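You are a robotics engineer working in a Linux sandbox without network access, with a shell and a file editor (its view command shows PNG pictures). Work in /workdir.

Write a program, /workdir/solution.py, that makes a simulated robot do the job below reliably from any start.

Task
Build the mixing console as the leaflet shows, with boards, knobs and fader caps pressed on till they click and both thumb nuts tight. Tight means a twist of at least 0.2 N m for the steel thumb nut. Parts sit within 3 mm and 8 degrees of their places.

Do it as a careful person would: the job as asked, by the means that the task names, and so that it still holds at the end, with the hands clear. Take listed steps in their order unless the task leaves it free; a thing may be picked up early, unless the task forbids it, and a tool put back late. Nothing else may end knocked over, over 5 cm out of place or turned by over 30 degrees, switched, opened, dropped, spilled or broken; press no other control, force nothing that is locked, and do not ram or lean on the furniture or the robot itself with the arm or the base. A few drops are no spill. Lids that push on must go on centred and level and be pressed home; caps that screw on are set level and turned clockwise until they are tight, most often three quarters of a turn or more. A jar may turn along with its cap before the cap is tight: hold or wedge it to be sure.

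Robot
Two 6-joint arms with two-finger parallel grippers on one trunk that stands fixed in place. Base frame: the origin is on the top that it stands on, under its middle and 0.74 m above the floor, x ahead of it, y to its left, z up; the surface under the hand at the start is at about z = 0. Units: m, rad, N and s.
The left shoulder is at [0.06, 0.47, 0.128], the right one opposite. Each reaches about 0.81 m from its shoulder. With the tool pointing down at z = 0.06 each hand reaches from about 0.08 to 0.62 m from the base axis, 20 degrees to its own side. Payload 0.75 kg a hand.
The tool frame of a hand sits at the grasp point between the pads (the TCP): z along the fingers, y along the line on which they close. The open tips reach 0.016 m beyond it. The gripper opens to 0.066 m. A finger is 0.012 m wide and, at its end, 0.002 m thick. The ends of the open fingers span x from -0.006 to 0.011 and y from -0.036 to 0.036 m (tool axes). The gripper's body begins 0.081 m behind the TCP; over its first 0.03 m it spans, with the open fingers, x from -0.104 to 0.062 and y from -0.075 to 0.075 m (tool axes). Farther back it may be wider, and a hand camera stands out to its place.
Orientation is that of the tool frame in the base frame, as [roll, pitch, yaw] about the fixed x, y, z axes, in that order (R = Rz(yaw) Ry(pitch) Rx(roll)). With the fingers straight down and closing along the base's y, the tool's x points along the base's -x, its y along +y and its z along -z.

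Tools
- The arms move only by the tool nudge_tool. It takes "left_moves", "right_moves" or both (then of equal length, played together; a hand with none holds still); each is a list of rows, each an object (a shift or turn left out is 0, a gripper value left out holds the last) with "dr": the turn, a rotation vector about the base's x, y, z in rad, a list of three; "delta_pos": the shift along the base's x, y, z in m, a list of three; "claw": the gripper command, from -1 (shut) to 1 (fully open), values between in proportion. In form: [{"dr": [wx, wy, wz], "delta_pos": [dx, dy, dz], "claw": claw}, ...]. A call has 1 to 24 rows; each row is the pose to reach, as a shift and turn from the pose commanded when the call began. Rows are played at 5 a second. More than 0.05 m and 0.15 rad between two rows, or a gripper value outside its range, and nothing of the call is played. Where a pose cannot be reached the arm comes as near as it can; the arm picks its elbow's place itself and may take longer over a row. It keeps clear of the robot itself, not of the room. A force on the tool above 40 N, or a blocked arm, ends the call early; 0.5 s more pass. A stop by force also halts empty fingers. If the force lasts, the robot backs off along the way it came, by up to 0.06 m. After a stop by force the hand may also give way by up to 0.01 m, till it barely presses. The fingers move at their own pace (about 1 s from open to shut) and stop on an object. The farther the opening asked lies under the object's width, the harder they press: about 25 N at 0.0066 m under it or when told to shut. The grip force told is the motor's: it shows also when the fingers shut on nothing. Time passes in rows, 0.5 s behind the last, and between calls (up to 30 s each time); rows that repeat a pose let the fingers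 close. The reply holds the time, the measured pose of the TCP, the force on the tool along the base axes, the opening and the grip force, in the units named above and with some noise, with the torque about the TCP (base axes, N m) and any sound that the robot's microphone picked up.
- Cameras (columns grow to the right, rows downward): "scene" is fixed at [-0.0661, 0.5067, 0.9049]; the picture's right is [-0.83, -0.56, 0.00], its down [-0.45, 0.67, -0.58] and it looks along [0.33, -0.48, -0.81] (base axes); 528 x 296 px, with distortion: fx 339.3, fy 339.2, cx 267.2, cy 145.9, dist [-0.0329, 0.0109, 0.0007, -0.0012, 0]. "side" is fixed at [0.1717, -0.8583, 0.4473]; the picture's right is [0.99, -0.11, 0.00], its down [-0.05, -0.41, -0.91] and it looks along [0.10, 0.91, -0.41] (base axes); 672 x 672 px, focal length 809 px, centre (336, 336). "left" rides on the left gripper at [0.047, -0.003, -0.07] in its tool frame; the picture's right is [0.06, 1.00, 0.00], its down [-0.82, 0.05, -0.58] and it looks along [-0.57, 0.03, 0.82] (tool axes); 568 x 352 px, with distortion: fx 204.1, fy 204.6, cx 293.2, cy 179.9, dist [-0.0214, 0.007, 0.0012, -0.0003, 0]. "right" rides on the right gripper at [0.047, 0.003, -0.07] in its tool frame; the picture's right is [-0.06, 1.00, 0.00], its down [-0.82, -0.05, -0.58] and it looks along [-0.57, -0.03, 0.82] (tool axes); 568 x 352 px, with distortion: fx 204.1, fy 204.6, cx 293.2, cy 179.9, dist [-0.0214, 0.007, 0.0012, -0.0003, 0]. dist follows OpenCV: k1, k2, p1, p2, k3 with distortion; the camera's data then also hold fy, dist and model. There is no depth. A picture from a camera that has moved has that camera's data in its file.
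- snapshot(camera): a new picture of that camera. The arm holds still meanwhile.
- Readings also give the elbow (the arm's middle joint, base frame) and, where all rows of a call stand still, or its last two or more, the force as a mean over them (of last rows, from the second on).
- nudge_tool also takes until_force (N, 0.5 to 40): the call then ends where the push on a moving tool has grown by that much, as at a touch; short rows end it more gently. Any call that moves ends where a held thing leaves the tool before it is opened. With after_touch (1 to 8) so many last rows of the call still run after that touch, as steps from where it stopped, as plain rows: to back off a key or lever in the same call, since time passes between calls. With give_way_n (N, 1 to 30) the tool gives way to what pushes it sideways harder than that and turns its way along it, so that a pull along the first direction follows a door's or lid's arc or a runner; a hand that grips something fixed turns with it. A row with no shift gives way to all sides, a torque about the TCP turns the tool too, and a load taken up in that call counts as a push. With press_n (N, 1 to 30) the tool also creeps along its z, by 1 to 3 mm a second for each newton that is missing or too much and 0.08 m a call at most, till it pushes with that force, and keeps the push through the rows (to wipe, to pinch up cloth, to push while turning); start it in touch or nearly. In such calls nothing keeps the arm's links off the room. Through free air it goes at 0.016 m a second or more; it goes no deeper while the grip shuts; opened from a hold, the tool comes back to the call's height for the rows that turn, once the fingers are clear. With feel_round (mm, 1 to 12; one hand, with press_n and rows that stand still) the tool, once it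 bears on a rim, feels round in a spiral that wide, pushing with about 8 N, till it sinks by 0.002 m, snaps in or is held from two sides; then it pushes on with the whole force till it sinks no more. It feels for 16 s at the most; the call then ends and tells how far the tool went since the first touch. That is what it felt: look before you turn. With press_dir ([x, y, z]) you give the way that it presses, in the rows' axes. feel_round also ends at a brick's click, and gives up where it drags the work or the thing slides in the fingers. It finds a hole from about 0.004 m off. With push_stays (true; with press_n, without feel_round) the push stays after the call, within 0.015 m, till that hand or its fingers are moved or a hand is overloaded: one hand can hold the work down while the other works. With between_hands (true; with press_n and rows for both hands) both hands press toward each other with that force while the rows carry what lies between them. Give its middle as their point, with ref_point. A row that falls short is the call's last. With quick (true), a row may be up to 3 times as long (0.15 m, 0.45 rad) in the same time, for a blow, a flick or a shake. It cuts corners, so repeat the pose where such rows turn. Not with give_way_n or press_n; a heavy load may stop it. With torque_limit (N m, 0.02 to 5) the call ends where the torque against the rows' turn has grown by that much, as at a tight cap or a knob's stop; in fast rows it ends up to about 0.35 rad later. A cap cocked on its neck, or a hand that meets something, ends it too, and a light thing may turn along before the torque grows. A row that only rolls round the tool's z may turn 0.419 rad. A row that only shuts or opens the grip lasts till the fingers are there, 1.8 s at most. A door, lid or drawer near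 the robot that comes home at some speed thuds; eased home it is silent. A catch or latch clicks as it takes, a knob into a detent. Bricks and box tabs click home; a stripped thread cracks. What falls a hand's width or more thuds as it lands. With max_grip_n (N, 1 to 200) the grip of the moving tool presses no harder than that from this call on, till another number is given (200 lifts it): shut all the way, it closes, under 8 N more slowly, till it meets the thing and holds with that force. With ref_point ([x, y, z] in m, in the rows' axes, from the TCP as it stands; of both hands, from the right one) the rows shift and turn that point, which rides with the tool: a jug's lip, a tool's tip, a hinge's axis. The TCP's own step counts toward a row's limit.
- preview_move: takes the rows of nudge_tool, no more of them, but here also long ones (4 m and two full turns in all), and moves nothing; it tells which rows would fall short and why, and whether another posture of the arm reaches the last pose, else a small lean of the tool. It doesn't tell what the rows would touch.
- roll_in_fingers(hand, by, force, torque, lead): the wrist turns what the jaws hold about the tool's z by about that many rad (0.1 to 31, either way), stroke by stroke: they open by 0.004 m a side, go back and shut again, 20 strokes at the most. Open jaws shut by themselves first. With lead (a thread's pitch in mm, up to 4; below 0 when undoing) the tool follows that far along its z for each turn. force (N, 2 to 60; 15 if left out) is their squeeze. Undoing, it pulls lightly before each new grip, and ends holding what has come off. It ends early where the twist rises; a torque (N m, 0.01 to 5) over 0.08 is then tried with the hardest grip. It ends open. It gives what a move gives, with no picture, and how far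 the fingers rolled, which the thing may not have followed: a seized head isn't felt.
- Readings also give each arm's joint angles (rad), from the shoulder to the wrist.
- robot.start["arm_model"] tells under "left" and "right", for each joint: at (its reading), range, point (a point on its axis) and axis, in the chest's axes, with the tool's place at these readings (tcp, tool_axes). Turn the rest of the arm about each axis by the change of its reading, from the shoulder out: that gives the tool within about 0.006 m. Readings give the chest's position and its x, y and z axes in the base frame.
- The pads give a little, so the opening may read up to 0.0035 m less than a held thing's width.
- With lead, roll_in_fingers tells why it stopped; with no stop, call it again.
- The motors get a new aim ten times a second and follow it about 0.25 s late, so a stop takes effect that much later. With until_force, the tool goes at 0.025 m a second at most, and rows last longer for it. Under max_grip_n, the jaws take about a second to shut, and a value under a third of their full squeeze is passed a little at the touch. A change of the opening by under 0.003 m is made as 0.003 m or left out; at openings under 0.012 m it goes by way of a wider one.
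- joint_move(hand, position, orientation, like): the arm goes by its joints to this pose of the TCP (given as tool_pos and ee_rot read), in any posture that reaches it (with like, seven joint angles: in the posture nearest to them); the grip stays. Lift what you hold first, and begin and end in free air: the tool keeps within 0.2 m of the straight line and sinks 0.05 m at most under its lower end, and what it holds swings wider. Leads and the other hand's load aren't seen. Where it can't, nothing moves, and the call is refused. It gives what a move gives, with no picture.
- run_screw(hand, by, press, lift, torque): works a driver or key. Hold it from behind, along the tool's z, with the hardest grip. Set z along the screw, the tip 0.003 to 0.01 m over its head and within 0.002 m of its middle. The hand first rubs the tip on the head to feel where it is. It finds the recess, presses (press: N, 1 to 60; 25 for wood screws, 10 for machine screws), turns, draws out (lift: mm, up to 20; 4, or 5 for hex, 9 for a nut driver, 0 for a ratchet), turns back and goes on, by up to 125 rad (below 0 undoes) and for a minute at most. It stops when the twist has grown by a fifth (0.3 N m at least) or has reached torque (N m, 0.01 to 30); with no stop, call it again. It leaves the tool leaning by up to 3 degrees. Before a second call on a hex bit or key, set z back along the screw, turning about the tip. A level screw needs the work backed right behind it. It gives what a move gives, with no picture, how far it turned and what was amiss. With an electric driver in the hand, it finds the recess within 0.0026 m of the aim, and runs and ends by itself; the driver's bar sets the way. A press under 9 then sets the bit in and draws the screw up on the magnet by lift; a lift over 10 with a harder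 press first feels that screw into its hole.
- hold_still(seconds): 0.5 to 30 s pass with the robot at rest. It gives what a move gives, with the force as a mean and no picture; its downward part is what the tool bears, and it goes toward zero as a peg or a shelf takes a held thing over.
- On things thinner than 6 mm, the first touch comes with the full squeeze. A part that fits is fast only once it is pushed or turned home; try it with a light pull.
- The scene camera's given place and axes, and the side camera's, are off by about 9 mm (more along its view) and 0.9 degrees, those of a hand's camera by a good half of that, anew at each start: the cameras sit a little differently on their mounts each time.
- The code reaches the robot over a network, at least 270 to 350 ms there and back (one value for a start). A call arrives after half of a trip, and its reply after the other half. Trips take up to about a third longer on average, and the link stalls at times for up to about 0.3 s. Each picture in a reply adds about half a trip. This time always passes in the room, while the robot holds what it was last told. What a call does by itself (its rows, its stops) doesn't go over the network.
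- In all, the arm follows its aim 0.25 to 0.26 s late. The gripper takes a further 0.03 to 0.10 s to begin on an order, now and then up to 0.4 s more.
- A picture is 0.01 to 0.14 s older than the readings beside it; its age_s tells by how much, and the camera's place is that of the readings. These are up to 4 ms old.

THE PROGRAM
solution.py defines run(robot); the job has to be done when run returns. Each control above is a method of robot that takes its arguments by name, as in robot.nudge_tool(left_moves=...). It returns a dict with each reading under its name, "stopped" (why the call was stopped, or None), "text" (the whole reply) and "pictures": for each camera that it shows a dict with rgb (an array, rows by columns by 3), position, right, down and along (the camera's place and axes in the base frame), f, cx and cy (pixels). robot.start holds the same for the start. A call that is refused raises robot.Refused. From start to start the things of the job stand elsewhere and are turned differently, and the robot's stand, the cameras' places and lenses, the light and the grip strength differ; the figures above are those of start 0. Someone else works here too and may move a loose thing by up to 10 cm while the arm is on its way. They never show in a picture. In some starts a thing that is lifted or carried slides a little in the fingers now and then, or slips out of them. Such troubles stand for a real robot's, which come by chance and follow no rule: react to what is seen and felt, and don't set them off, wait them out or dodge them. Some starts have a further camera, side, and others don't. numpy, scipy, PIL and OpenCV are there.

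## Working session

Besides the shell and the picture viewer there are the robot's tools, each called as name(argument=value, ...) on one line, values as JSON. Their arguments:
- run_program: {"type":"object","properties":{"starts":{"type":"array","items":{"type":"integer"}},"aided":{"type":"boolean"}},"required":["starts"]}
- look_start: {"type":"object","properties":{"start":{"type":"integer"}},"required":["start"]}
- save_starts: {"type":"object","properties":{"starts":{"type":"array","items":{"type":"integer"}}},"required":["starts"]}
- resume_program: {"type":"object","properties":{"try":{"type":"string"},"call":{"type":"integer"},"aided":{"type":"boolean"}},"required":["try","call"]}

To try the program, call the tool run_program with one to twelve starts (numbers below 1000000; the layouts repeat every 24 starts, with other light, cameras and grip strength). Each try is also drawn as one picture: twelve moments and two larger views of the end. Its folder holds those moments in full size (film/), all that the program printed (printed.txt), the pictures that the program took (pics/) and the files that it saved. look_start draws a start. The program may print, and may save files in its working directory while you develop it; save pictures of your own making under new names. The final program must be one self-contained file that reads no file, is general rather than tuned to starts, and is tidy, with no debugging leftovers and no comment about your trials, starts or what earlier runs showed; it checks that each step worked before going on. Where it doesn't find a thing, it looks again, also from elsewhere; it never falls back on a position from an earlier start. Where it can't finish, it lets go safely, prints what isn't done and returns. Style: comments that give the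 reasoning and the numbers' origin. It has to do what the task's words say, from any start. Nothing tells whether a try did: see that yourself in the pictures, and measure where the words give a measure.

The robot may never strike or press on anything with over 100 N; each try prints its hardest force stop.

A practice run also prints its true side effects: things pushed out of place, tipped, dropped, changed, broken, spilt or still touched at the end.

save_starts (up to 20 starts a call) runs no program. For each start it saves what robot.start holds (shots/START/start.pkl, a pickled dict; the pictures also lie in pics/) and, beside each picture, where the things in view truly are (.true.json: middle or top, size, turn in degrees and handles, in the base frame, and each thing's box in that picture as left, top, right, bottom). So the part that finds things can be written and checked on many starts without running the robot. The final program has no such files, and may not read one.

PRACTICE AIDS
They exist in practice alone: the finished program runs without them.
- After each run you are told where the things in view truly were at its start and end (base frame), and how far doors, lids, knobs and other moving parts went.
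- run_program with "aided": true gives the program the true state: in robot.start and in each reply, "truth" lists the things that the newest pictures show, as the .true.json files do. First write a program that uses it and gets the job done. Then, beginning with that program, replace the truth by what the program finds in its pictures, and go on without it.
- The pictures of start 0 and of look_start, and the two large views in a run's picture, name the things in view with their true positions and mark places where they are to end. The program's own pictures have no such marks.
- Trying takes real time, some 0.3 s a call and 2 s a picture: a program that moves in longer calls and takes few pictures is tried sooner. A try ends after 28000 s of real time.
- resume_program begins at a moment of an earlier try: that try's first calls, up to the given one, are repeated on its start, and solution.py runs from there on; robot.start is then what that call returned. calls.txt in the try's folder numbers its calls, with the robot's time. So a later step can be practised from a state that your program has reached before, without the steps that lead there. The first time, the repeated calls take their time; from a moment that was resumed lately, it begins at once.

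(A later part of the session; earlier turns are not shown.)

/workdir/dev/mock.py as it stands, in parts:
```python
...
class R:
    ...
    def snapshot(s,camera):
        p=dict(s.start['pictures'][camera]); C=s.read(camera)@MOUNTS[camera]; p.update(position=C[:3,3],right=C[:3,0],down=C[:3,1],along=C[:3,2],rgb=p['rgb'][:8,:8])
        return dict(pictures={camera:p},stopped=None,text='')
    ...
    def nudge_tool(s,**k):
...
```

run_program(starts=[49,54,62,61,64,65,66,69], aided=true)

```text
start 49: the program ran to its end; ended at 1243 s after 647 calls; force stops 0; side effects: none; picture: runs/024_start49/film.png
truly, at the start (base frame, m): console case middle [0.259, -0.019, 0.024], turned -83.0 degrees; needle meter middle [0.38, -0.384, 0.011], turned -82.0 degrees; faceplate middle [0.242, 0.285, 0.014], turned -73.0 degrees; red channel board middle [0.258, -0.247, 0.016], turned -93.0 degrees; yellow channel board middle [0.25, -0.195, 0.016], turned -90.0 degrees; green channel board middle [0.219, -0.318, 0.016], turned -72.0 degrees; blue channel board middle [0.243, -0.394, 0.016], turned -101.0 degrees; steel thumb nut middle [0.409, -0.11, 0.007], turned -105.0 degrees; steel thumb nut middle [0.393, -0.273, 0.007], turned -86.0 degrees; red fader cap middle [0.419, -0.172, 0.007], turned -112.0 degrees; console knob middle [0.457, 0.193, 0.009], turned -114.0 degrees; yellow fader cap middle [0.429, -0.209, 0.007], turned -93.0 degrees; console knob middle [0.484, 0.331, 0.009], turned -55.0 degrees; green fader cap middle [0.338, -0.193, 0.007], turned -110.0 degrees; console knob middle [0.397, 0.147, 0.009], turned -60.0 degrees; blue fader cap middle [0.319, -0.318, 0.007], turned -83.0 degrees
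truly, at the end (base frame, m): console case middle [0.26, -0.018, 0.024], turned -83.0 degrees; needle meter middle [0.318, -0.01, 0.017], turned -83.0 degrees; faceplate middle [0.26, -0.017, 0.042], turned -83.0 degrees; red channel board middle [0.235, 0.04, 0.028], turned -83.0 degrees; yellow channel board middle [0.24, 0.0, 0.028], turned -83.0 degrees; green channel board middle [0.245, -0.04, 0.028], turned -83.0 degrees; blue channel board middle [0.25, -0.079, 0.028], turned -83.0 degrees; steel thumb nut middle [0.215, -0.124, 0.037], turned -121.0 degrees; steel thumb nut middle [0.305, 0.089, 0.037], turned -73.0 degrees; red fader cap middle [0.213, 0.037, 0.039], turned -83.0 degrees; console knob middle [0.272, 0.004, 0.041], turned -138.0 degrees; yellow fader cap middle [0.218, -0.003, 0.039], turned -83.0 degrees; console knob middle [0.282, -0.076, 0.041], turned -103.0 degrees; green fader cap middle [0.223, -0.042, 0.039], turned -83.0 degrees; console knob middle [0.267, 0.044, 0.041], turned -77.0 degrees; blue fader cap middle [0.228, -0.082, 0.039], turned -83.0 degrees
The console is built.

start 54: the program ran to its end; ended at 1408 s after 727 calls; force stops 0; side effects: none; picture: runs/024_start54/film.png
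truly, at the start (base frame, m): console case middle [0.323, 0.03, 0.024], turned -91.0 degrees; needle meter middle [0.345, -0.373, 0.011], turned -97.0 degrees; faceplate middle [0.268, 0.343, 0.014], turned -94.0 degrees; red channel board middle [0.14, -0.073, 0.016], turned -65.0 degrees; yellow channel board middle [0.194, -0.173, 0.016], turned -84.0 degrees; green channel board middle [0.251, -0.268, 0.016], turned -74.0 degrees; blue channel board middle [0.163, -0.368, 0.016], turned -93.0 degrees; steel thumb nut middle [0.39, -0.172, 0.007], turned -110.0 degrees; steel thumb nut middle [0.392, -0.256, 0.007], turned -100.0 degrees; red fader cap middle [0.283, -0.19, 0.007], turned -92.0 degrees; console knob middle [0.451, 0.208, 0.009], turned -59.0 degrees; yellow fader cap middle [0.338, -0.3, 0.007], turned -118.0 degrees; console knob middle [0.52, 0.29, 0.009], turned -96.0 degrees; green fader cap middle [0.317, -0.145, 0.007], turned -94.0 degrees; console knob middle [0.39, 0.222, 0.009], turned -96.0 degrees; blue fader cap middle [0.342, -0.18, 0.007], turned -99.0 degrees
truly, at the end (base frame, m): console case middle [0.323, 0.031, 0.024], turned -91.0 degrees; needle meter middle [0.381, 0.03, 0.017], turned -91.0 degrees; faceplate middle [0.322, 0.03, 0.042], turned -91.0 degrees; red channel board middle [0.306, 0.091, 0.028], turned -91.0 degrees; yellow channel board middle [0.305, 0.051, 0.028], turned -91.0 degrees; green channel board middle [0.304, 0.011, 0.028], turned -91.0 degrees; blue channel board middle [0.304, -0.029, 0.028], turned -90.0 degrees; steel thumb nut middle [0.263, -0.069, 0.037], turned -100.0 degrees; steel thumb nut middle [0.382, 0.13, 0.037], turned -58.0 degrees; red fader cap middle [0.284, 0.091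, 0.039], turned -91.0 degrees; console knob middle [0.337, 0.051, 0.041], turned -92.0 degrees; yellow fader cap middle [0.283, 0.051, 0.039], turned -90.0 degrees; console knob middle [0.336, -0.029, 0.041], turned -118.0 degrees; green fader cap middle [0.282, 0.011, 0.039], turned -91.0 degrees; console knob middle [0.338, 0.09, 0.041], turned -103.0 degrees; blue fader cap middle [0.282, -0.029, 0.039], turned -91.0 degrees
Setback: the red board isn't under the hand.
The console is built.

start 62: the program ran to its end; ended at 1341 s after 708 calls; force stops 0; side effects: none; picture: runs/024_start62/film.png
truly, at the start (base frame, m): console case middle [0.327, -0.011, 0.024], turned -81.0 degrees; needle meter middle [0.427, -0.347, 0.011], turned -62.0 degrees; faceplate middle [0.244, 0.296, 0.014], turned -67.0 degrees; red channel board middle [0.127, -0.233, 0.016], turned -128.0 degrees; yellow channel board middle [0.264, -0.205, 0.016], turned -91.0 degrees; green channel board middle [0.26, -0.276, 0.016], turned -101.0 degrees; blue channel board middle [0.289, -0.367, 0.016], turned -96.0 degrees; steel thumb nut middle [0.404, -0.187, 0.007], turned -92.0 degrees; steel thumb nut middle [0.518, -0.231, 0.007], turned -65.0 degrees; red fader cap middle [0.393, -0.254, 0.007], turned -105.0 degrees; console knob middle [0.407, 0.168, 0.009], turned -107.0 degrees; yellow fader cap middle [0.459, -0.276, 0.007], turned -103.0 degrees; console knob middle [0.422, 0.365, 0.009], turned -63.0 degrees; green fader cap middle [0.356, -0.182, 0.007], turned -95.0 degrees; console knob middle [0.399, 0.216, 0.009], turned -79.0 degrees; blue fader cap middle [0.364, -0.305, 0.007], turned -105.0 degrees
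truly, at the end (base frame, m): console case middle [0.326, -0.011, 0.024], turned -81.0 degrees; needle meter middle [0.383, -0.002, 0.017], turned -82.0 degrees; faceplate middle [0.325, -0.011, 0.042], turned -81.0 degrees; red channel board middle [0.299, 0.045, 0.028], turned -82.0 degrees; yellow channel board middle [0.305, 0.006, 0.028], turned -81.0 degrees; green channel board middle [0.311, -0.034, 0.028], turned -81.0 degrees; blue channel board middle [0.317, -0.073, 0.028], turned -81.0 degrees; steel thumb nut middle [0.284, -0.119, 0.037], turned -86.0 degrees; steel thumb nut middle [0.369, 0.096, 0.037], turned -83.0 degrees; red fader cap middle [0.278, 0.042, 0.039], turned -81.0 degrees; console knob middle [0.331, 0.05, 0.041], turned -124.0 degrees; yellow fader cap middle [0.284, 0.003, 0.039], turned -81.0 degrees; console knob middle [0.349, -0.068, 0.041], turned -86.0 degrees; green fader cap middle [0.29, -0.037, 0.039], turned -81.0 degrees; console knob middle [0.337, 0.011, 0.041], turned -112.0 degrees; blue fader cap middle [0.296, -0.077, 0.039], turned -81.0 degrees
Setback: the meter isn't under the hand.
The console is built.

start 61: the program ran to its end; ended at 1337 s after 664 calls; force stops 0; side effects: none; picture: runs/024_start61/film.png
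truly, at the start (base frame, m): console case middle [0.29, -0.023, 0.024], turned -87.0 degrees; needle meter middle [0.423, -0.4, 0.011], turned -122.0 degrees; faceplate middle [0.252, 0.256, 0.014], turned -87.0 degrees; red channel board middle [0.181, -0.26, 0.016], turned -91.0 degrees; yellow channel board middle [0.128, -0.158, 0.016], turned -84.0 degrees; green channel board middle [0.223, -0.328, 0.016], turned -83.0 degrees; blue channel board middle [0.224, -0.407, 0.016], turned -73.0 degrees; steel thumb nut middle [0.44, -0.229, 0.007], turned -84.0 degrees; steel thumb nut middle [0.488, -0.276, 0.007], turned -88.0 degrees; red fader cap middle [0.349, -0.228, 0.007], turned -96.0 degrees; console knob middle [0.411, 0.072, 0.009], turned -103.0 degrees; yellow fader cap middle [0.44, -0.296, 0.007], turned -54.0 degrees; console knob middle [0.489, 0.285, 0.009], turned -107.0 degrees; green fader cap middle [0.351, -0.187, 0.007], turned -110.0 degrees; console knob middle [0.376, 0.248, 0.009], turned -101.0 degrees; blue fader cap middle [0.384, -0.307, 0.007], turned -86.0 degrees
truly, at the end (base frame, m): console case middle [0.29, -0.023, 0.024], turned -87.0 degrees; needle meter middle [0.347, -0.021, 0.017], turned -87.0 degrees; faceplate middle [0.29, -0.023, 0.042], turned -87.0 degrees; red channel board middle [0.269, 0.036, 0.028], turned -87.0 degrees; yellow channel board middle [0.271, -0.004, 0.028], turned -87.0 degrees; green channel board middle [0.273, -0.044, 0.028], turned -87.0 degrees; blue channel board middle [0.275, -0.084, 0.028], turned -87.0 degrees; steel thumb nut middle [0.237, -0.126, 0.037], turned -129.0 degrees; steel thumb nut middle [0.343, 0.079, 0.037], turned -113.0 degrees; red fader cap middle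 [0.247, 0.035, 0.039], turned -87.0 degrees; console knob middle [0.305, -0.043, 0.041], turned -131.0 degrees; yellow fader cap middle [0.249, -0.005, 0.039], turned -88.0 degrees; console knob middle [0.303, -0.003, 0.041], turned -136.0 degrees; green fader cap middle [0.251, -0.045, 0.039], turned -87.0 degrees; console knob middle [0.301, 0.037, 0.041], turned -115.0 degrees; blue fader cap middle [0.253, -0.085, 0.039], turned -87.0 degrees
Setback: the knob is no longer there.
Setback: the knob is no longer there.
The console is built.

start 64: the program ran to its end; ended at 1387 s after 720 calls; force stops 0; side effects: none; picture: runs/024_start64/film.png
truly, at the start (base frame, m): console case middle [0.29, 0.022, 0.024], turned -89.0 degrees; needle meter middle [0.411, -0.34, 0.011], turned -76.0 degrees; faceplate middle [0.242, 0.322, 0.014], turned -101.0 degrees; red channel board middle [0.253, -0.203, 0.016], turned -87.0 degrees; yellow channel board middle [0.25, -0.145, 0.016], turned -90.0 degrees; green channel board middle [0.237, -0.271, 0.016], turned -74.0 degrees; blue channel board middle [0.177, -0.337, 0.016], turned -92.0 degrees; steel thumb nut middle [0.404, -0.18, 0.007], turned -95.0 degrees; steel thumb nut middle [0.392, -0.241, 0.007], turned -112.0 degrees; red fader cap middle [0.347, -0.18, 0.007], turned -89.0 degrees; console knob middle [0.432, 0.194, 0.009], turned -97.0 degrees; yellow fader cap middle [0.407, -0.286, 0.007], turned -78.0 degrees; console knob middle [0.496, 0.268, 0.009], turned -63.0 degrees; green fader cap middle [0.412, -0.142, 0.007], turned -95.0 degrees; console knob middle [0.411, 0.28, 0.009], turned -95.0 degrees; blue fader cap middle [0.344, -0.225, 0.007], turned -60.0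 degrees
truly, at the end (base frame, m): console case middle [0.29, 0.022, 0.024], turned -89.0 degrees; needle meter middle [0.348, 0.024, 0.017], turned -89.0 degrees; faceplate middle [0.29, 0.022, 0.042], turned -89.0 degrees; red channel board middle [0.27, 0.082, 0.028], turned -89.0 degrees; yellow channel board middle [0.271, 0.042, 0.028], turned -89.0 degrees; green channel board middle [0.272, 0.002, 0.028], turned -89.0 degrees; blue channel board middle [0.273, -0.038, 0.028], turned -89.0 degrees; steel thumb nut middle [0.234, -0.079, 0.037], turned -95.0 degrees; steel thumb nut middle [0.346, 0.123, 0.037], turned -94.0 degrees; red fader cap middle [0.248, 0.081, 0.039], turned -89.0 degrees; console knob middle [0.302, 0.082, 0.041], turned -112.0 degrees; yellow fader cap middle [0.249, 0.041, 0.039], turned -89.0 degrees; console knob middle [0.305, -0.038, 0.041], turned -116.0 degrees; green fader cap middle [0.25, 0.001, 0.039], turned -89.0 degrees; console knob middle [0.304, 0.002, 0.041], turned -139.0 degrees; blue fader cap middle [0.251, -0.039, 0.039], turned -89.0 degrees
Setback: the yellow board isn't under the hand.
The console is built.

start 65: the program ran to its end; ended at 1299 s after 663 calls; force stops 0; side effects: none; picture: runs/024_start65/film.png
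truly, at the start (base frame, m): console case middle [0.233, -0.018, 0.024], turned -92.0 degrees; needle meter middle [0.433, -0.319, 0.011], turned -100.0 degrees; faceplate middle [0.25, 0.313, 0.014], turned -104.0 degrees; red channel board middle [0.25, -0.254, 0.016], turned -86.0 degrees; yellow channel board middle [0.199, -0.191, 0.016], turned -91.0 degrees; green channel board middle [0.242, -0.321, 0.016], turned -92.0 degrees; blue channel board middle [0.293, -0.418, 0.016], turned -66.0 degrees; steel thumb nut middle [0.375, -0.122, 0.007], turned -82.0 degrees; steel thumb nut middle [0.393, -0.243, 0.007], turned -86.0 degrees; red fader cap middle [0.39, -0.181, 0.007], turned -64.0 degrees; console knob middle [0.409, 0.197, 0.009], turned -102.0 degrees; yellow fader cap middle [0.343, -0.35, 0.007], turned -68.0 degrees; console knob middle [0.482, 0.239, 0.009], turned -114.0 degrees; green fader cap middle [0.407, -0.082, 0.007], turned -67.0 degrees; console knob middle [0.434, 0.144, 0.009], turned -98.0 degrees; blue fader cap middle [0.303, -0.188, 0.007], turned -115.0 degrees
truly, at the end (base frame, m): console case middle [0.233, -0.018, 0.024], turned -92.0 degrees; needle meter middle [0.291, -0.02, 0.017], turned -92.0 degrees; faceplate middle [0.232, -0.019, 0.042], turned -92.0 degrees; red channel board middle [0.217, 0.042, 0.028], turned -92.0 degrees; green channel board middle [0.214, -0.038, 0.028], turned -92.0 degrees; blue channel board middle [0.213, -0.078, 0.028], turned -92.0 degrees; steel thumb nut middle [0.171, -0.116, 0.037], turned -91.0 degrees; steel thumb nut middle [0.294, 0.079, 0.037], turned -92.0 degrees; red fader cap middle [0.195, 0.043, 0.039], turned -92.0 degrees; console knob middle [0.248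, 0.001, 0.041], turned -135.0 degrees; yellow fader cap middle [0.194, 0.003, 0.039], turned -92.0 degrees; console knob middle [0.246, -0.039, 0.041], turned -144.0 degrees; green fader cap middle [0.192, -0.037, 0.039], turned -92.0 degrees; console knob middle [0.249, 0.041, 0.041], turned -124.0 degrees; blue fader cap middle [0.191, -0.077, 0.039], turned -92.0 degrees; console knob middle [0.245, -0.079, 0.041], turned -166.0 degrees
The console is built.

start 66: the program ran to its end; ended at 1360 s after 702 calls; force stops 0; side effects: none; picture: runs/024_start66/film.png
truly, at the start (base frame, m): console case middle [0.313, -0.012, 0.024], turned -87.0 degrees; needle meter middle [0.477, -0.329, 0.011], turned -69.0 degrees; faceplate middle [0.264, 0.309, 0.014], turned -95.0 degrees; red channel board middle [0.232, -0.246, 0.016], turned -90.0 degrees; yellow channel board middle [0.25, -0.195, 0.016], turned -90.0 degrees; green channel board middle [0.219, -0.312, 0.016], turned -78.0 degrees; blue channel board middle [0.316, -0.433, 0.016], turned -60.0 degrees; steel thumb nut middle [0.432, -0.202, 0.007], turned -84.0 degrees; steel thumb nut middle [0.486, -0.22, 0.007], turned -95.0 degrees; red fader cap middle [0.369, -0.238, 0.007], turned -77.0 degrees; console knob middle [0.295, 0.154, 0.009], turned -101.0 degrees; yellow fader cap middle [0.416, -0.321, 0.007], turned -89.0 degrees; console knob middle [0.431, 0.366, 0.009], turned -118.0 degrees; green fader cap middle [0.353, -0.185, 0.007], turned -95.0 degrees; console knob middle [0.388, 0.231, 0.009], turned -57.0 degrees; blue fader cap middle [0.43, -0.25, 0.007], turned -114.0 degrees
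truly, at the end (base frame, m): console case middle [0.312, -0.012, 0.024], turned -87.0 degrees; needle meter middle [0.371, -0.008, 0.017], turned -87.0 degrees; faceplate middle [0.313, -0.012, 0.042], turned -87.0 degrees; red channel board middle [0.291, 0.047, 0.028], turned -87.0 degrees; yellow channel board middle [0.293, 0.007, 0.028], turned -87.0 degrees; green channel board middle [0.296, -0.033, 0.028], turned -87.0 degrees; blue channel board middle [0.298, -0.073, 0.028], turned -87.0 degrees; steel thumb nut middle [0.365, 0.091, 0.037], turned -167.0 degrees; steel thumb nut middle [0.26, -0.115, 0.037], turned -103.0 degrees; red fader cap middle [0.269, 0.046, 0.039], turned -87.0 degrees; console knob middle [0.323, 0.049, 0.041], turned -104.0 degrees; yellow fader cap middle [0.271, 0.006, 0.039], turned -87.0 degrees; console knob middle [0.33, -0.071, 0.041], turned -168.0 degrees; green fader cap middle [0.274, -0.034, 0.039], turned -87.0 degrees; console knob middle [0.325, 0.009, 0.041], turned -81.0 degrees; blue fader cap middle [0.276, -0.074, 0.039], turned -87.0 degrees
Setback: the green board isn't under the hand.
Setback: the right arm stopped: stopped in row 7 (right hand): the held thing left the tool; the commanded pose is now the measured one.
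The console is built.

start 69: the program ran to its end; ended at 1450 s after 748 calls; force stops 0; side effects: none; picture: runs/024_start69/film.png
truly, at the start (base frame, m): console case middle [0.319, -0.017, 0.024], turned -92.0 degrees; needle meter middle [0.406, -0.318, 0.011], turned -89.0 degrees; faceplate middle [0.264, 0.278, 0.014], turned -104.0 degrees; red channel board middle [0.249, -0.258, 0.016], turned -84.0 degrees; yellow channel board middle [0.251, -0.199, 0.016], turned -90.0 degrees; green channel board middle [0.163, -0.324, 0.016], turned -83.0 degrees; blue channel board middle [0.217, -0.416, 0.016], turned -73.0 degrees; steel thumb nut middle [0.412, -0.235, 0.007], turned -105.0 degrees; steel thumb nut middle [0.406, -0.187, 0.007], turned -69.0 degrees; red fader cap middle [0.364, -0.234, 0.007], turned -81.0 degrees; console knob middle [0.413, 0.195, 0.009], turned -121.0 degrees; yellow fader cap middle [0.292, -0.342, 0.007], turned -84.0 degrees; console knob middle [0.445, 0.293, 0.009], turned -121.0 degrees; green fader cap middle [0.344, -0.187, 0.007], turned -91.0 degrees; console knob middle [0.412, 0.236, 0.009], turned -64.0 degrees; blue fader cap middle [0.325, -0.308, 0.007], turned -85.0 degrees
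truly, at the end (base frame, m): console case middle [0.318, -0.017, 0.024], turned -92.0 degrees; needle meter middle [0.377, -0.019, 0.017], turned -92.0 degrees; faceplate middle [0.318, -0.017, 0.042], turned -92.0 degrees; red channel board middle [0.303, 0.043, 0.028], turned -92.0 degrees; yellow channel board middle [0.301, 0.003, 0.028], turned -92.0 degrees; green channel board middle [0.3, -0.037, 0.028], turned -92.0 degrees; blue channel board middle [0.298, -0.077, 0.028], turned -92.0 degrees; steel thumb nut middle [0.38, 0.081, 0.037], turned -103.0 degrees; steel thumb nut middle [0.257, -0.115, 0.037], turned -144.0 degrees; red fader cap middle [0.281, 0.044, 0.039], turned -93.0 degrees; console knob middle [0.333, 0.002, 0.041], turned -140.0 degrees; yellow fader cap middle [0.279, 0.004, 0.039], turned -92.0 degrees; console knob middle [0.33, -0.078, 0.041], turned -150.0 degrees; green fader cap middle [0.278, -0.036, 0.039], turned -92.0 degrees; console knob middle [0.335, 0.042, 0.041], turned -79.0 degrees; blue fader cap middle [0.276, -0.076, 0.039], turned -92.0 degrees
Setback: the knob isn't under the hand.
The console is built.
```

```bash
cd /workdir && for s in 49 54 62 61 64 65 66 69; do echo "== $s"; W=110 ./nt 24.$s 0 2000 'rub|inhand plate|SEATED face|PECK plate' | awk '/inhand/{l=$0;next} {if(l)print l; l=""; print}'; done; ./mkrel
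```

```text
== 49
198 inhand plate [-1.3 -0.1 -0.3 0.6 -0.2 1.6] [-0. 0.1 0.5] 11.9
204 PECK plate [0. 0.] [-0.7 0.6] [-0.6 1.3 -0.1 -0.2 -0.4 10.6] [0.4 0.2]
205 inhand plate [-1.3 -0.1 -0.3 0.6 -0.2 1.6] [-0.2 0.1 0.5] 11.9
207 rub 2 [-0.8 1.8 -0. -0.1 -0.6 -3.7] [0.5 0.1 2.1]
208 rub -2 [-0.9 1.8 -0.1 -1.5 -0.1 -3.4] [2.3 -4.6 -0.8]
209 rub 0 [-0.9 2. -0.1 -1.3 -0. -2.8] [-2.4 3.6 -2.3]
215 SEATED faceplate True False [-0. 0. -0. -0.2 -0. -0.2]
== 54
232 inhand plate [-1.7 -0.5 0. 0. -0.3 0.3] [0. 0.1 0.] 11.9
238 PECK plate [0. 0.] [0.9 1.] [-0.4 0.9 0.1 -0.3 0.1 8.9] [-0.1 0.3]
239 inhand plate [-1.7 -0.6 0. 0. -0.3 0.3] [-0.1 0. 0.] 11.9
241 rub 2 [-0.4 1.5 0.1 0.3 0.3 -2.9] [0.3 2.4 -1.2]
242 rub -2 [-0.4 1.5 0.1 -0.5 0.1 -2.8] [3.2 -3.7 0.1]
243 rub 0 [-0.4 1.6 0.2 -0.1 -0.2 -2.8] [0.6 0.8 -2.3]
249 SEATED faceplate True False [0. 0.1 0.1 0.2 -0.4 -0.]
== 62
261 inhand plate [-1.8 -0.3 -0.3 -0.2 -0.3 1.] [-0.1 0.1 0.3] 11.8
267 PECK plate [0. 0.] [0. 0.8] [-1. 1.5 0.1 -0.5 -0.8 9.9] [0.7 0.5]
268 inhand plate [-1.9 -1.6 -0.3 0. -0.3 1.] [-0.2 0.1 0.1] 11.8
270 rub 2 [-0.2 1.9 0. 0.2 -0. -3.9] [-1.1 1. -1.1]
271 rub -2 [-0.3 1.9 -0.1 -1.4 -0.3 -4.] [3.1 -4.1 0.1]
272 rub 0 [-0.3 1.9 -0.1 -0.8 -0.2 -3.8] [-2.9 3.6 -2.8]
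278 SEATED faceplate True False [-0. 0. 0. -0.1 -0.5 -0.1]
== 61
204 inhand plate [-1.9 -0.1 -0.3 0.3 -0.3 0.3] [-0. 0. 0.2] 11.8
210 PECK plate [0. 0.] [0.1 1.4] [-0.9 1.6 0. -1.1 -0.3 8.4] [0.3 1.1]
211 inhand plate [-1.9 -0.3 -0.3 0.3 -0.3 0.3] [-0.2 -0. -0.3] 11.8
213 rub 2 [-1.2 2.2 -0.1 0.1 -0.5 -4.5] [-1.3 4.2 -2.5]
214 rub -2 [-1.3 2.3 -0.2 -1.5 -0.8 -4.4] [2.7 -4. -1.1]
215 rub 0 [-1.4 2.4 -0.2 -1.3 -0.6 -4.3] [0.7 -0.1 -1.7]
221 SEATED faceplate True False [0. 0.1 -0.1 -0.2 -0.2 -0.2]
== 64
215 inhand plate [-2. -0.3 0. 0.7 -0.3 1.3] [0. 0. 0.3] 11.9
221 PECK plate [0. 0.] [0.1 0.7] [-0.6 1.5 -0. -0.8 -0.2 10.5] [0.2 0.8]
222 inhand plate [-2. -0.3 0. 0.7 -0.3 1.3] [0. 0.1 0.4] 11.9
224 rub 2 [-0.9 2.5 -0.1 -0.2 -0.9 -4.4] [-2. 4.2 -1.3]
225 rub -2 [-1.1 2.5 -0.2 -1.4 -0.8 -4.4] [0.5 -1.5 -2.6]
226 rub 0 [-1.2 2.8 -0.3 -1.2 -0.6 -3.3] [0.7 -0.4 -1.7]
232 SEATED faceplate True False [0. 0. -0.1 -0.1 0.2 -0.1]
== 65
199 inhand plate [-1.2 -0.7 -0. 0.8 -0.2 -0.1] [0. 0.1 0.3] 11.8
205 PECK plate [0. 0.] [0.1 0.5] [-0.8 1.4 -0. -0. -0.3 10.8] [0.3 0.]
206 inhand plate [-1.2 -0.7 -0. 0.8 -0.2 -0.1] [0.1 0.1 0.1] 11.8
208 rub 2 [-0.9 1.7 -0. 0.2 -0.7 -3.8] [-0.2 1.9 -1.8]
209 rub -2 [-0.9 1.7 -0. -0.3 -1. -3.8] [2.4 -4.5 -0.6]
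210 rub 0 [-1. 1.9 -0. -0.5 -1.1 -3.3] [-1.7 3.1 -1.6]
216 SEATED faceplate True False [0. 0.1 -0. -0. -0.2 -0.2]
== 66
229 inhand plate [-2.1 -0.8 0.1 0.4 -0.3 1.4] [-0. -0. 0.3] 12.0
235 PECK plate [0. 0.] [-0.1 0.9] [-0.8 1.3 0. -0.1 -0.2 11.3] [0.2 0.1]
236 inhand plate [-2.2 -0.8 0.1 0.5 -0.3 1.4] [0. 0. 0.3] 12.0
239 rub 2 [-0.9 2.1 -0.3 -0.1 -0. -4.5] [-0.3 2.8 -1.]
240 rub -2 [-1. 2.2 -0.3 -0.9 -0.1 -4.6] [0.7 -0.8 -2.1]
241 rub 0 [-1.1 2.3 -0.3 -0.5 -0.2 -2.6] [0. -0.4 -1.1]
247 SEATED faceplate True False [0. -0. -0.1 0.1 0.4 0.]
== 69
313 inhand plate [-1.3 -0.9 0. -0.5 -0.2 0.4] [0.1 0.1 0.4] 11.8
319 PECK plate [0. 0.] [0.5 0.5] [-1.1 1.4 0. -1.1 0. 9.4] [-0. 1.1]
320 inhand plate [-1.3 -0.9 0. -0.4 -0.2 0.4] [0.2 0.1 0.2] 11.8
322 rub 2 [-1.4 1.8 -0. 0.3 -0.2 -3.3] [-2.2 4.1 -1.]
323 rub -2 [-1.5 1.7 0. -1.3 -1.2 -2.8] [-0.6 -0.5 -3.1]
324 rub 0 [-1.5 1.8 -0.1 -0.8 -1.1 -2.9] [-1.4 1.7 -1.1]
330 SEATED faceplate True False [0.1 0.1 -0. -0.2 -0.2 -0.2]
1992 solution.py
```

run_program(starts=[72,75,79,82])

```text
start 72: the program ran to its end; ended at 1373 s after 712 calls; force stops 0; side effects: none; picture: runs/025_start72/film.png
truly, at the start (base frame, m): console case middle [0.295, 0.031, 0.024], turned -97.0 degrees; needle meter middle [0.39, -0.338, 0.011], turned -68.0 degrees; faceplate middle [0.261, 0.339, 0.014], turned -94.0 degrees; red channel board middle [0.18, -0.215, 0.016], turned -94.0 degrees; yellow channel board middle [0.26, -0.153, 0.016], turned -86.0 degrees; green channel board middle [0.251, -0.271, 0.016], turned -92.0 degrees; blue channel board middle [0.287, -0.371, 0.016], turned -57.0 degrees; steel thumb nut middle [0.454, -0.157, 0.007], turned -115.0 degrees; steel thumb nut middle [0.424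, -0.269, 0.007], turned -77.0 degrees; red fader cap middle [0.393, -0.194, 0.007], turned -95.0 degrees; console knob middle [0.42, 0.183, 0.009], turned -91.0 degrees; yellow fader cap middle [0.445, -0.208, 0.007], turned -75.0 degrees; console knob middle [0.416, 0.376, 0.009], turned -76.0 degrees; green fader cap middle [0.438, -0.075, 0.007], turned -92.0 degrees; console knob middle [0.417, 0.224, 0.009], turned -103.0 degrees; blue fader cap middle [0.371, -0.157, 0.007], turned -106.0 degrees
truly, at the end (base frame, m): console case middle [0.294, 0.031, 0.024], turned -97.0 degrees; needle meter middle [0.352, 0.024, 0.017], turned -97.0 degrees; faceplate middle [0.295, 0.032, 0.042], turned -97.0 degrees; red channel board middle [0.283, 0.093, 0.028], turned -97.0 degrees; yellow channel board middle [0.279, 0.053, 0.028], turned -97.0 degrees; green channel board middle [0.274, 0.014, 0.028], turned -97.0 degrees; blue channel board middle [0.269, -0.026, 0.028], turned -97.0 degrees; steel thumb nut middle [0.364, 0.124, 0.037], turned -78.0 degrees; steel thumb nut middle [0.225, -0.061, 0.037], turned -111.0 degrees; red fader cap middle [0.262, 0.096, 0.039], turned -97.0 degrees; console knob middle [0.315, 0.089, 0.041], turned -109.0 degrees; yellow fader cap middle [0.257, 0.056, 0.039], turned -97.0 degrees; console knob middle [0.301, -0.03, 0.041], turned -116.0 degrees; green fader cap middle [0.252, 0.016, 0.039], turned -98.0 degrees; console knob middle [0.311, 0.049, 0.041], turned -122.0 degrees; blue fader cap middle [0.248, -0.024, 0.039], turned -97.0 degrees
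Setback: the nut isn't under the hand.
The console is built.

start 75: the program ran to its end; ended at 2786 s after 1477 calls; force stops 0; side effects: none; picture: runs/025_start75/film.png
truly, at the start (base frame, m): console case middle [0.242, -0.011, 0.024], turned -91.0 degrees; needle meter middle [0.398, -0.374, 0.011], turned -94.0 degrees; faceplate middle [0.277, 0.298, 0.014], turned -92.0 degrees; red channel board middle [0.226, -0.25, 0.016], turned -96.0 degrees; yellow channel board middle [0.264, -0.181, 0.016], turned -86.0 degrees; green channel board middle [0.229, -0.317, 0.016], turned -85.0 degrees; blue channel board middle [0.224, -0.414, 0.016], turned -113.0 degrees; steel thumb nut middle [0.403, -0.224, 0.007], turned -79.0 degrees; steel thumb nut middle [0.425, -0.295, 0.007], turned -79.0 degrees; red fader cap middle [0.4, -0.144, 0.007], turned -59.0 degrees; console knob middle [0.358, 0.077, 0.009], turned -119.0 degrees; yellow fader cap middle [0.316, -0.235, 0.007], turned -52.0 degrees; console knob middle [0.417, 0.324, 0.009], turned -75.0 degrees; green fader cap middle [0.413, -0.183, 0.007], turned -90.0 degrees; console knob middle [0.411, 0.161, 0.009], turned -114.0 degrees; blue fader cap middle [0.318, -0.324, 0.007], turned -76.0 degrees
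truly, at the end (base frame, m): console case middle [0.18, -0.065, 0.024], turned -104.0 degrees; needle meter middle [0.237, -0.078, 0.017], turned -104.0 degrees; faceplate middle [0.179, -0.066, 0.041], turned -103.0 degrees; red channel board middle [0.177, -0.003, 0.028], turned -104.0 degrees; yellow channel board middle [0.167, -0.042, 0.028], turned -104.0 degrees; green channel board middle [0.158, -0.081, 0.028], turned -103.0 degrees; blue channel board middle [0.149, -0.119, 0.028], turned -104.0 degrees; steel thumb nut middle [0.1, -0.149, 0.037], turned -138.0 degrees; steel thumb nut middle [0.26, 0.018, 0.037], turned -58.0 degrees; red fader cap middle [0.155, 0.002, 0.039], turned -104.0 degrees; console knob middle [0.208, -0.01, 0.041], turned -129.0 degrees; yellow fader cap middle [0.146, -0.037, 0.039], turned -104.0 degrees; console knob middle [0.18, -0.127, 0.041], turned -91.0 degrees; green fader cap middle [0.137, -0.076, 0.039], turned -103.0 degrees; console knob middle [0.198, -0.049, 0.041], turned -149.0 degrees; blue fader cap middle [0.127, -0.114, 0.039], turned -104.0 degrees
Setback: the front thumb nut isn't fast.
Setback: the front thumb nut isn't fast.
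Setback: the front thumb nut isn't fast.
Setback: the front thumb nut isn't fast.
Setback: the front thumb nut isn't fast.
Setback: the front thumb nut isn't fast.
Not done: front thumb nut.

start 79: the program ran to its end; ended at 1326 s after 698 calls; force stops 0; side effects: none; picture: runs/025_start79/film.png
truly, at the start (base frame, m): console case middle [0.27, -0.005, 0.024], turned -87.0 degrees; needle meter middle [0.466, -0.386, 0.011], turned -113.0 degrees; faceplate middle [0.246, 0.305, 0.014], turned -104.0 degrees; red channel board middle [0.116, -0.179, 0.016], turned -87.0 degrees; yellow channel board middle [0.251, -0.239, 0.016], turned -103.0 degrees; green channel board middle [0.186, -0.321, 0.016], turned -87.0 degrees; blue channel board middle [0.238, -0.432, 0.016], turned -100.0 degrees; steel thumb nut middle [0.393, -0.194, 0.007], turned -82.0 degrees; steel thumb nut middle [0.393, -0.312, 0.007], turned -107.0 degrees; red fader cap middle [0.384, -0.252, 0.007], turned -77.0 degrees; console knob middle [0.462, 0.135, 0.009], turned -98.0 degrees; yellow fader cap middle [0.31, -0.332, 0.007], turned -96.0 degrees; console knob middle [0.465, 0.293, 0.009], turned -102.0 degrees; green fader cap middle [0.343, -0.188, 0.007], turned -103.0 degrees; console knob middle [0.399, 0.223, 0.009], turned -126.0 degrees; blue fader cap middle [0.277, -0.172, 0.007], turned -65.0 degrees
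truly, at the end (base frame, m): console case middle [0.269, -0.005, 0.024], turned -87.0 degrees; needle meter middle [0.327, -0.001, 0.017], turned -87.0 degrees; faceplate middle [0.268, -0.004, 0.042], turned -87.0 degrees; red channel board middle [0.248, 0.054, 0.028], turned -87.0 degrees; yellow channel board middle [0.25, 0.014, 0.028], turned -87.0 degrees; green channel board middle [0.252, -0.026, 0.028], turned -87.0 degrees; blue channel board middle [0.254, -0.065, 0.028], turned -87.0 degrees; steel thumb nut middle [0.217, -0.108, 0.037], turned -89.0 degrees; steel thumb nut middle [0.321, 0.099, 0.037], turned 175.0 degrees; red fader cap middle [0.226, 0.053, 0.039], turned -88.0 degrees; console knob middle [0.28, 0.056, 0.041], turned -117.0 degrees; yellow fader cap middle [0.228, 0.013, 0.039], turned -88.0 degrees; console knob middle [0.286, -0.064, 0.041], turned -144.0 degrees; green fader cap middle [0.23, -0.027, 0.039], turned -87.0 degrees; console knob middle [0.282, 0.016, 0.041], turned -150.0 degrees; blue fader cap middle [0.232, -0.067, 0.039], turned -87.0 degrees
The console is built.

start 82: the program ran to its end; ended at 1326 s after 710 calls; force stops 0; side effects: none; picture: runs/025_start82/film.png
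truly, at the start (base frame, m): console case middle [0.265, 0.037, 0.024], turned -88.0 degrees; needle meter middle [0.354, -0.335, 0.011], turned -94.0 degrees; faceplate middle [0.24, 0.348, 0.014], turned -108.0 degrees; red channel board middle [0.237, -0.204, 0.016], turned -95.0 degrees; yellow channel board middle [0.261, -0.136, 0.016], turned -92.0 degrees; green channel board middle [0.216, -0.277, 0.016], turned -95.0 degrees; blue channel board middle [0.193, -0.367, 0.016], turned -73.0 degrees; steel thumb nut middle [0.422, -0.177, 0.007], turned -87.0 degrees; steel thumb nut middle [0.404, -0.278, 0.007], turned -70.0 degrees; red fader cap middle [0.401, -0.061, 0.007], turned -53.0 degrees; console knob middle [0.409, 0.228, 0.009], turned -107.0 degrees; yellow fader cap middle [0.33, -0.192, 0.007], turned -66.0 degrees; console knob middle [0.405, 0.378, 0.009], turned -57.0 degrees; green fader cap middle [0.357, -0.154, 0.007], turned -89.0 degrees; console knob middle [0.447, 0.306, 0.009], turned -115.0 degrees; blue fader cap middle [0.3, -0.273, 0.007], turned -92.0 degrees
truly, at the end (base frame, m): console case middle [0.264, 0.037, 0.024], turned -88.0 degrees; needle meter middle [0.323, 0.04, 0.017], turned -88.0 degrees; faceplate middle [0.265, 0.037, 0.042], turned -88.0 degrees; red channel board middle [0.244, 0.097, 0.028], turned -88.0 degrees; yellow channel board middle [0.245, 0.057, 0.028], turned -88.0 degrees; green channel board middle [0.247, 0.017, 0.028], turned -88.0 degrees; blue channel board middle [0.248, -0.023, 0.028], turned -88.0 degrees; steel thumb nut middle [0.21, -0.065, 0.037], turned -72.0 degrees; steel thumb nut middle [0.319, 0.139, 0.037], turned 15.0 degrees; red fader cap middle [0.222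, 0.096, 0.039], turned -88.0 degrees; console knob middle [0.276, 0.098, 0.041], turned -127.0 degrees; yellow fader cap middle [0.223, 0.056, 0.039], turned -88.0 degrees; console knob middle [0.28, -0.022, 0.041], turned -117.0 degrees; green fader cap middle [0.225, 0.016, 0.039], turned -88.0 degrees; console knob middle [0.279, 0.018, 0.041], turned -164.0 degrees; blue fader cap middle [0.226, -0.024, 0.039], turned -88.0 degrees
Setback: the nut isn't under the hand.
The console is built.
```

```bash
cd /workdir && cp solution.py old/solution_run25.py; ls runs/025_start75 runs/025_start75/film; grep -n torque runs/025_start75/calls.txt | head -30 | cut -c1-260; sed -n 255,275p runs/025_start75/calls.txt | cut -c1-260; ./mk '{"limit":1,"stop_at":"rear thumb nut"}'
```

```text
runs/025_start75:
calls.txt
film
film.png
pics
printed.txt
solution.py

runs/025_start75/film:
00_0s.png
01_68s.png
02_159s.png
03_246s.png
04_385s.png
05_736s.png
06_911s.png
07_1248s.png
08_1536s.png
09_1896s.png
10_2589s.png
11_2786s.png
255 487.6 s nudge_tool
256 488.0 s snapshot
257 490.8 s nudge_tool
258 492.8 s nudge_tool
259 494.0 s nudge_tool
260 496.4 s nudge_tool
261 496.8 s snapshot
262 499.5 s nudge_tool
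263 503.5 s nudge_tool
264 503.8 s snapshot
265 506.2 s nudge_tool
266 506.6 s snapshot
267 509.1 s nudge_tool
268 509.4 s snapshot
269 511.5 s nudge_tool
270 513.5 s nudge_tool
271 515.2 s nudge_tool
272 517.1 s nudge_tool
273 518.9 s nudge_tool
274 521.0 s nudge_tool
275 521.4 s snapshot
```

run_program(starts=[75], aided=true)

```text
start 75: the program ran to its end; ended at 647 s after 334 calls; force stops 0; side effects: none; picture: runs/026_start75/film.png
truly, at the start (base frame, m): console case middle [0.242, -0.011, 0.024], turned -91.0 degrees; needle meter middle [0.398, -0.374, 0.011], turned -94.0 degrees; faceplate middle [0.277, 0.298, 0.014], turned -92.0 degrees; red channel board middle [0.226, -0.25, 0.016], turned -96.0 degrees; yellow channel board middle [0.264, -0.181, 0.016], turned -86.0 degrees; green channel board middle [0.229, -0.317, 0.016], turned -85.0 degrees; blue channel board middle [0.224, -0.414, 0.016], turned -113.0 degrees; steel thumb nut middle [0.403, -0.224, 0.007], turned -79.0 degrees; steel thumb nut middle [0.425, -0.295, 0.007], turned -79.0 degrees; red fader cap middle [0.4, -0.144, 0.007], turned -59.0 degrees; console knob middle [0.358, 0.077, 0.009], turned -119.0 degrees; yellow fader cap middle [0.316, -0.235, 0.007], turned -52.0 degrees; console knob middle [0.417, 0.324, 0.009], turned -75.0 degrees; green fader cap middle [0.413, -0.183, 0.007], turned -90.0 degrees; console knob middle [0.411, 0.161, 0.009], turned -114.0 degrees; blue fader cap middle [0.318, -0.324, 0.007], turned -76.0 degrees
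truly, at the end (base frame, m): console case middle [0.242, -0.011, 0.024], turned -91.0 degrees; needle meter middle [0.299, -0.011, 0.017], turned -91.0 degrees; faceplate middle [0.241, -0.011, 0.042], turned -91.0 degrees; red channel board middle [0.224, 0.05, 0.028], turned -91.0 degrees; yellow channel board middle [0.224, 0.01, 0.028], turned -91.0 degrees; green channel board middle [0.223, -0.03, 0.028], turned -91.0 degrees; blue channel board middle [0.223, -0.07, 0.028], turned -91.0 degrees; steel thumb nut middle [0.182, -0.11, 0.037], turned -88.0 degrees; steel thumb nut middle [0.425, -0.295, 0.007], turned -79.0 degrees; red fader cap middle [0.4, -0.144, 0.007], turned -59.0 degrees; console knob middle [0.358, 0.077, 0.009], turned -119.0 degrees; yellow fader cap middle [0.316, -0.235, 0.007], turned -52.0 degrees; console knob middle [0.417, 0.324, 0.009], turned -75.0 degrees; green fader cap middle [0.413, -0.183, 0.007], turned -90.0 degrees; console knob middle [0.411, 0.161, 0.009], turned -114.0 degrees; blue fader cap middle [0.318, -0.324, 0.007], turned -76.0 degrees
Setback: the plate isn't under the hand.
```

```bash
cd /workdir && W=150 ./nt 26.75 260 340 'ROLL|SAID|nut \[|PLAN|SEAT' ; sed -n 275,420p runs/025_start75/calls.txt | awk '{printf "%s:%.1f%s ", $1, $2-p, substr($4,1,1); p=$2}'; ls runs/025_start75/pics | sed -n 150,175p | tr '\n' ' '; ls runs/025_start75/pics | wc -l
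```

```text
264 ROLL -2.75 -2.49 lag -7.26 twist -0.01 [0.4 -1.7 -0.7] 36.0 [180.8 -110.6 61.3]
265 nut [-0. 0.1 -0. 0.1 -0. -0.1]
269 ROLL 5.0 2.49 lag 16.74 twist 0.05 [0.4 2.6 0.5] 24.9 [180.9 -109.1 57.3]
270 ROLL -4.99 -2.47 lag -8.44 twist 0.04 [-1.3 -1.9 -1.4] 36.0 [181.4 -109.5 57.6]
271 nut [-0. 0.1 0. 0.1 -0. -0.8]
274 ROLL 5.0 2.51 lag 8.57 twist -0.01 [-1.6 -0.8 -0.6] 24.6 [180.8 -108.8 56.8]
275 ROLL -5.01 -2.48 lag -15.12 twist -0.02 [-1.4 -1.3 -0.8] 35.7 [182.5 -109.3 57.2]
276 nut [-0.1 0.1 0. 0.2 -0. -1.6]
280 ROLL 5.0 2.51 lag 9.23 twist -0.05 [-0.8 -1.5 -0.3] 25.2 [180.8 -109. 55.3]
281 ROLL -5.01 -2.48 lag -10.97 twist 0.0 [-0.9 -2.6 -1.2] 36.2 [181.5 -109.3 55.3]
282 nut [-0.1 0.1 0. 0.2 0. -2.3]
287 ROLL 5.0 2.5 lag 17.18 twist 0.03 [0.6 -0.7 -0.6] 24.6 [181. -108.9 54.7]
288 ROLL -5.0 -2.47 lag -13.47 twist 0.02 [-0.1 -0.1 -0.3] 35.7 [181.9 -109.3 55.]
289 nut [-0.1 0.1 0. 0.2 -0. -3.]
291 ROLL 5.0 2.51 lag 13.63 twist 0.0 [0.4 -1.5 -0.6] 25.2 [180.8 -109.2 54.9]
292 ROLL -5.01 -2.48 lag -5.04 twist -0.0 [-0.1 0.9 1.4] 36.2 [182.2 -108.7 55.4]
293 nut [-0.1 0.1 0. 0.3 -0. -3.8]
296 ROLL 5.0 2.5 lag 14.51 twist 0.04 [-1. 1.3 1.3] 24.6 [180.9 -109.4 52.1]
297 ROLL -5.0 -2.47 lag -15.21 twist -0.01 [-0.1 0.8 0.9] 35.7 [182.4 -109.1 52.6]
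298 nut [-0.2 0. 0. 0.3 -0. -4.5]
304 ROLL 5.0 2.52 lag 8.29 twist 0.03 [-0.2 1.1 -0.7] 25.2 [180.7 -108.7 52.9]
305 ROLL -5.02 -2.48 lag -12.22 twist -0.03 [0.1 -0.7 -1.1] 36.2 [182.2 -109.2 53.5]
306 nut [-0.2 0. 0. 0.4 -0. -5.2]
310 SAID stopped in row 13 (right hand): the torque grew by the amount asked; the commanded pose is now the measured one | stopped in row 13 (right ha
310 ROLL 5.0 1.44 lag 0.0 twist -0.12 [0.4 0.9 0.4] 24.9 [180.1 -109.1 52.7]
311 ROLL -3.94 -2.51 lag 9.02 twist 0.04 [0.5 0.8 0.6] 35.7 [181. -108.4 52.5]
312 nut [-0.2 0. 0. 0.4 -0. -5.6]
318 ROLL 0.5 -2.06 lag 30.85 twist 0.26 [1.7 1.7 -0.5] 24.6 [182.7 -108.9 50.6]
319 ROLL 0.04 -2.02 lag 26.56 twist 0.26 [1.6 0.9 0.4] 24.6 [183.1 -108.9 50.6]
320 ROLL -0.48 -2.47 lag -5.7 twist -0.01 [-1.5 -2.5 -0.6] 35.7 [182.7 -109.5 50.7]
321 nut [-0.2 0. 0. 0.4 -0. -5.7]
327 ROLL 0.5 -2.0 lag 30.33 twist 0.28 [1.9 0.9 0.5] 24.6 [182.6 -108.8 51.7]
328 ROLL 0.04 -1.96 lag 24.55 twist 0.28 [2. 2.4 -0.1] 24.9 [183. -108.8 51.7]
334 SEATED front thumb nut True True [-0.2 0. 0. 0.4 -0. -5.6]
334 SEAT rear thumb nut
275:521.4s 276:2.3n 277:2.0n 278:1.8n 279:1.7n 280:1.4n 281:1.3n 282:2.4n 283:2.2n 284:1.9n 285:0.4s 286:4.3n 287:3.4n 288:0.3s 289:1.7n 290:2.5n 291:0.3s 292:2.8n 293:1.8n 294:1.4n 295:2.6n 296:0.4s 297:2.5n 298:3.3n 299:0.3s 300:2.1n 301:0.4s 302:2.4n 303:1.7n 304:1.6n 305:1.7n 306:2.5n 307:0.4s 308:2.2n 309:1.5n 310:1.3n 311:2.5n 312:2.1n 313:1.9n 314:0.3s 315:2.2n 316:0.4s 317:2.5n 318:0.3s 319:2.7n 320:2.4n 321:0.4s 322:2.3n 323:4.2n 324:3.8n 325:0.3s 326:1.9n 327:3.8n 328:3.9n 329:0.4s 330:1.9n 331:1.6n 332:3.9n 333:3.8n 334:0.3s 335:1.9n 336:1.6n 337:1.7n 338:1.6n 339:1.6n 340:3.9n 341:3.8n 342:0.4s 343:1.8n 344:1.6n 345:5.8n 346:3.8n 347:0.4s 348:1.9n 349:1.6n 350:1.8n 351:5.6n 352:3.8n 353:0.3s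 354:2.1n 355:1.7n 356:5.4n 357:3.9n 358:0.3s 359:1.9n 360:1.7n 361:1.6n 362:3.5n 363:3.5n 364:0.3s 365:1.9n 366:1.7n 367:1.6n 368:1.7n 369:1.7n 370:5.4n 371:1.4n 372:1.6n 373:0.3s 374:2.0n 375:1.6n 376:1.7n 377:1.6n 378:1.6n 379:5.5n 380:1.5n 381:1.6n 382:0.3s 383:2.2n 384:1.6n 385:1.6n 386:5.5n 387:1.5n 388:1.6n 389:0.4s 390:1.8n 391:1.7n 392:6.2n 393:1.5n 394:1.6n 395:0.4s 396:2.1n 397:1.6n 398:1.7n 399:1.6n 400:5.7n 401:1.4n 402:1.7n 403:0.3s 404:1.9n 405:1.8n 406:1.8n 407:1.6n 408:1.6n 409:5.5n 410:1.4n 411:1.6n 412:0.3s 413:1.9n 414:1.7n 415:5.4n 416:1.4n 417:1.6n 418:0.4s 419:1.9n 420:5.9n 1217_right.png 1225_right.json 1225_right.png 1232_right.json 1232_right.png 1240_right.json 1240_right.png 1246_right.json 1246_right.png 1255_right.json 1255_right.png 1263_right.json 1263_right.png 1272_right.json 1272_right.png 1281_right.json 1281_right.png 1289_right.json 1289_right.png 1303_right.json 1303_right.png 1307_left.json 1307_left.png 1310_left.json 1310_left.png 1316_left.json 590
```

```bash
cd /workdir && cat > solution.py <<'E'
import numpy as np
from scipy.spatial.transform import Rotation as R
np.set_printoptions(precision=2,suppress=True,linewidth=200)
def run(robot):
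    r=robot.start
    ax=R.from_euler('xyz',r['right_ee_rot']).as_matrix()[:,2]
    def rep(tag,r):
        print(tag,'q',r['right_joint angles'][-1],'tw',round(-ax@r['right_ft_torque'],3),'F',r['right_force'],'op',r['right_opening'],r['right_finger_force'],'p',np.array(r['right_tool_pos'])*1e3,r['stopped'] and r['stopped'][:40])
    def truth():
        t=robot.snapshot(camera='scene')['truth']
        print('   ',[(x['name'][-4:],np.round(np.array(x['centre'])*1e3,1).tolist(),x['yaw']) for x in t if 'case' in x['name'] or ('nut' in x['name'] and x['centre'][2]>.02)])
    def roll(a,pace,claw=None,d=(0,0,0),**k):
        rows=[{'dr':(ax*p).tolist(),'delta_pos':list(d)} for p in np.linspace(0,a,int(abs(a)/pace)+2)]
        if claw is not None: rows[0]['claw']=claw
        r=robot.nudge_tool(right_moves=rows,**k); rep(f'{a} {claw} {d}',r); return r
    rep('start',r); truth()
    print([k for k in r if 'right' in k])
    roll(.1,.04);roll(.1,.04);roll(.1,.04)
    roll(0,.04,-1)
    for i in range(6): roll(.02,.02)
    truth()
    for i in range(4): roll(.3,.04); roll(.036,.02)
    truth()
    roll(0,.04,.1); roll(0,.04,None,(0,0,-.003)); roll(0,.04,-1)
    for i in range(3): roll(.3,.04); roll(.036,.02)
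    truth()
    roll(.8,.2);roll(.8,.4)
    truth()
    r=robot.hold_still(seconds=1); print(r['text'])
E
```

```text
(no output)
```

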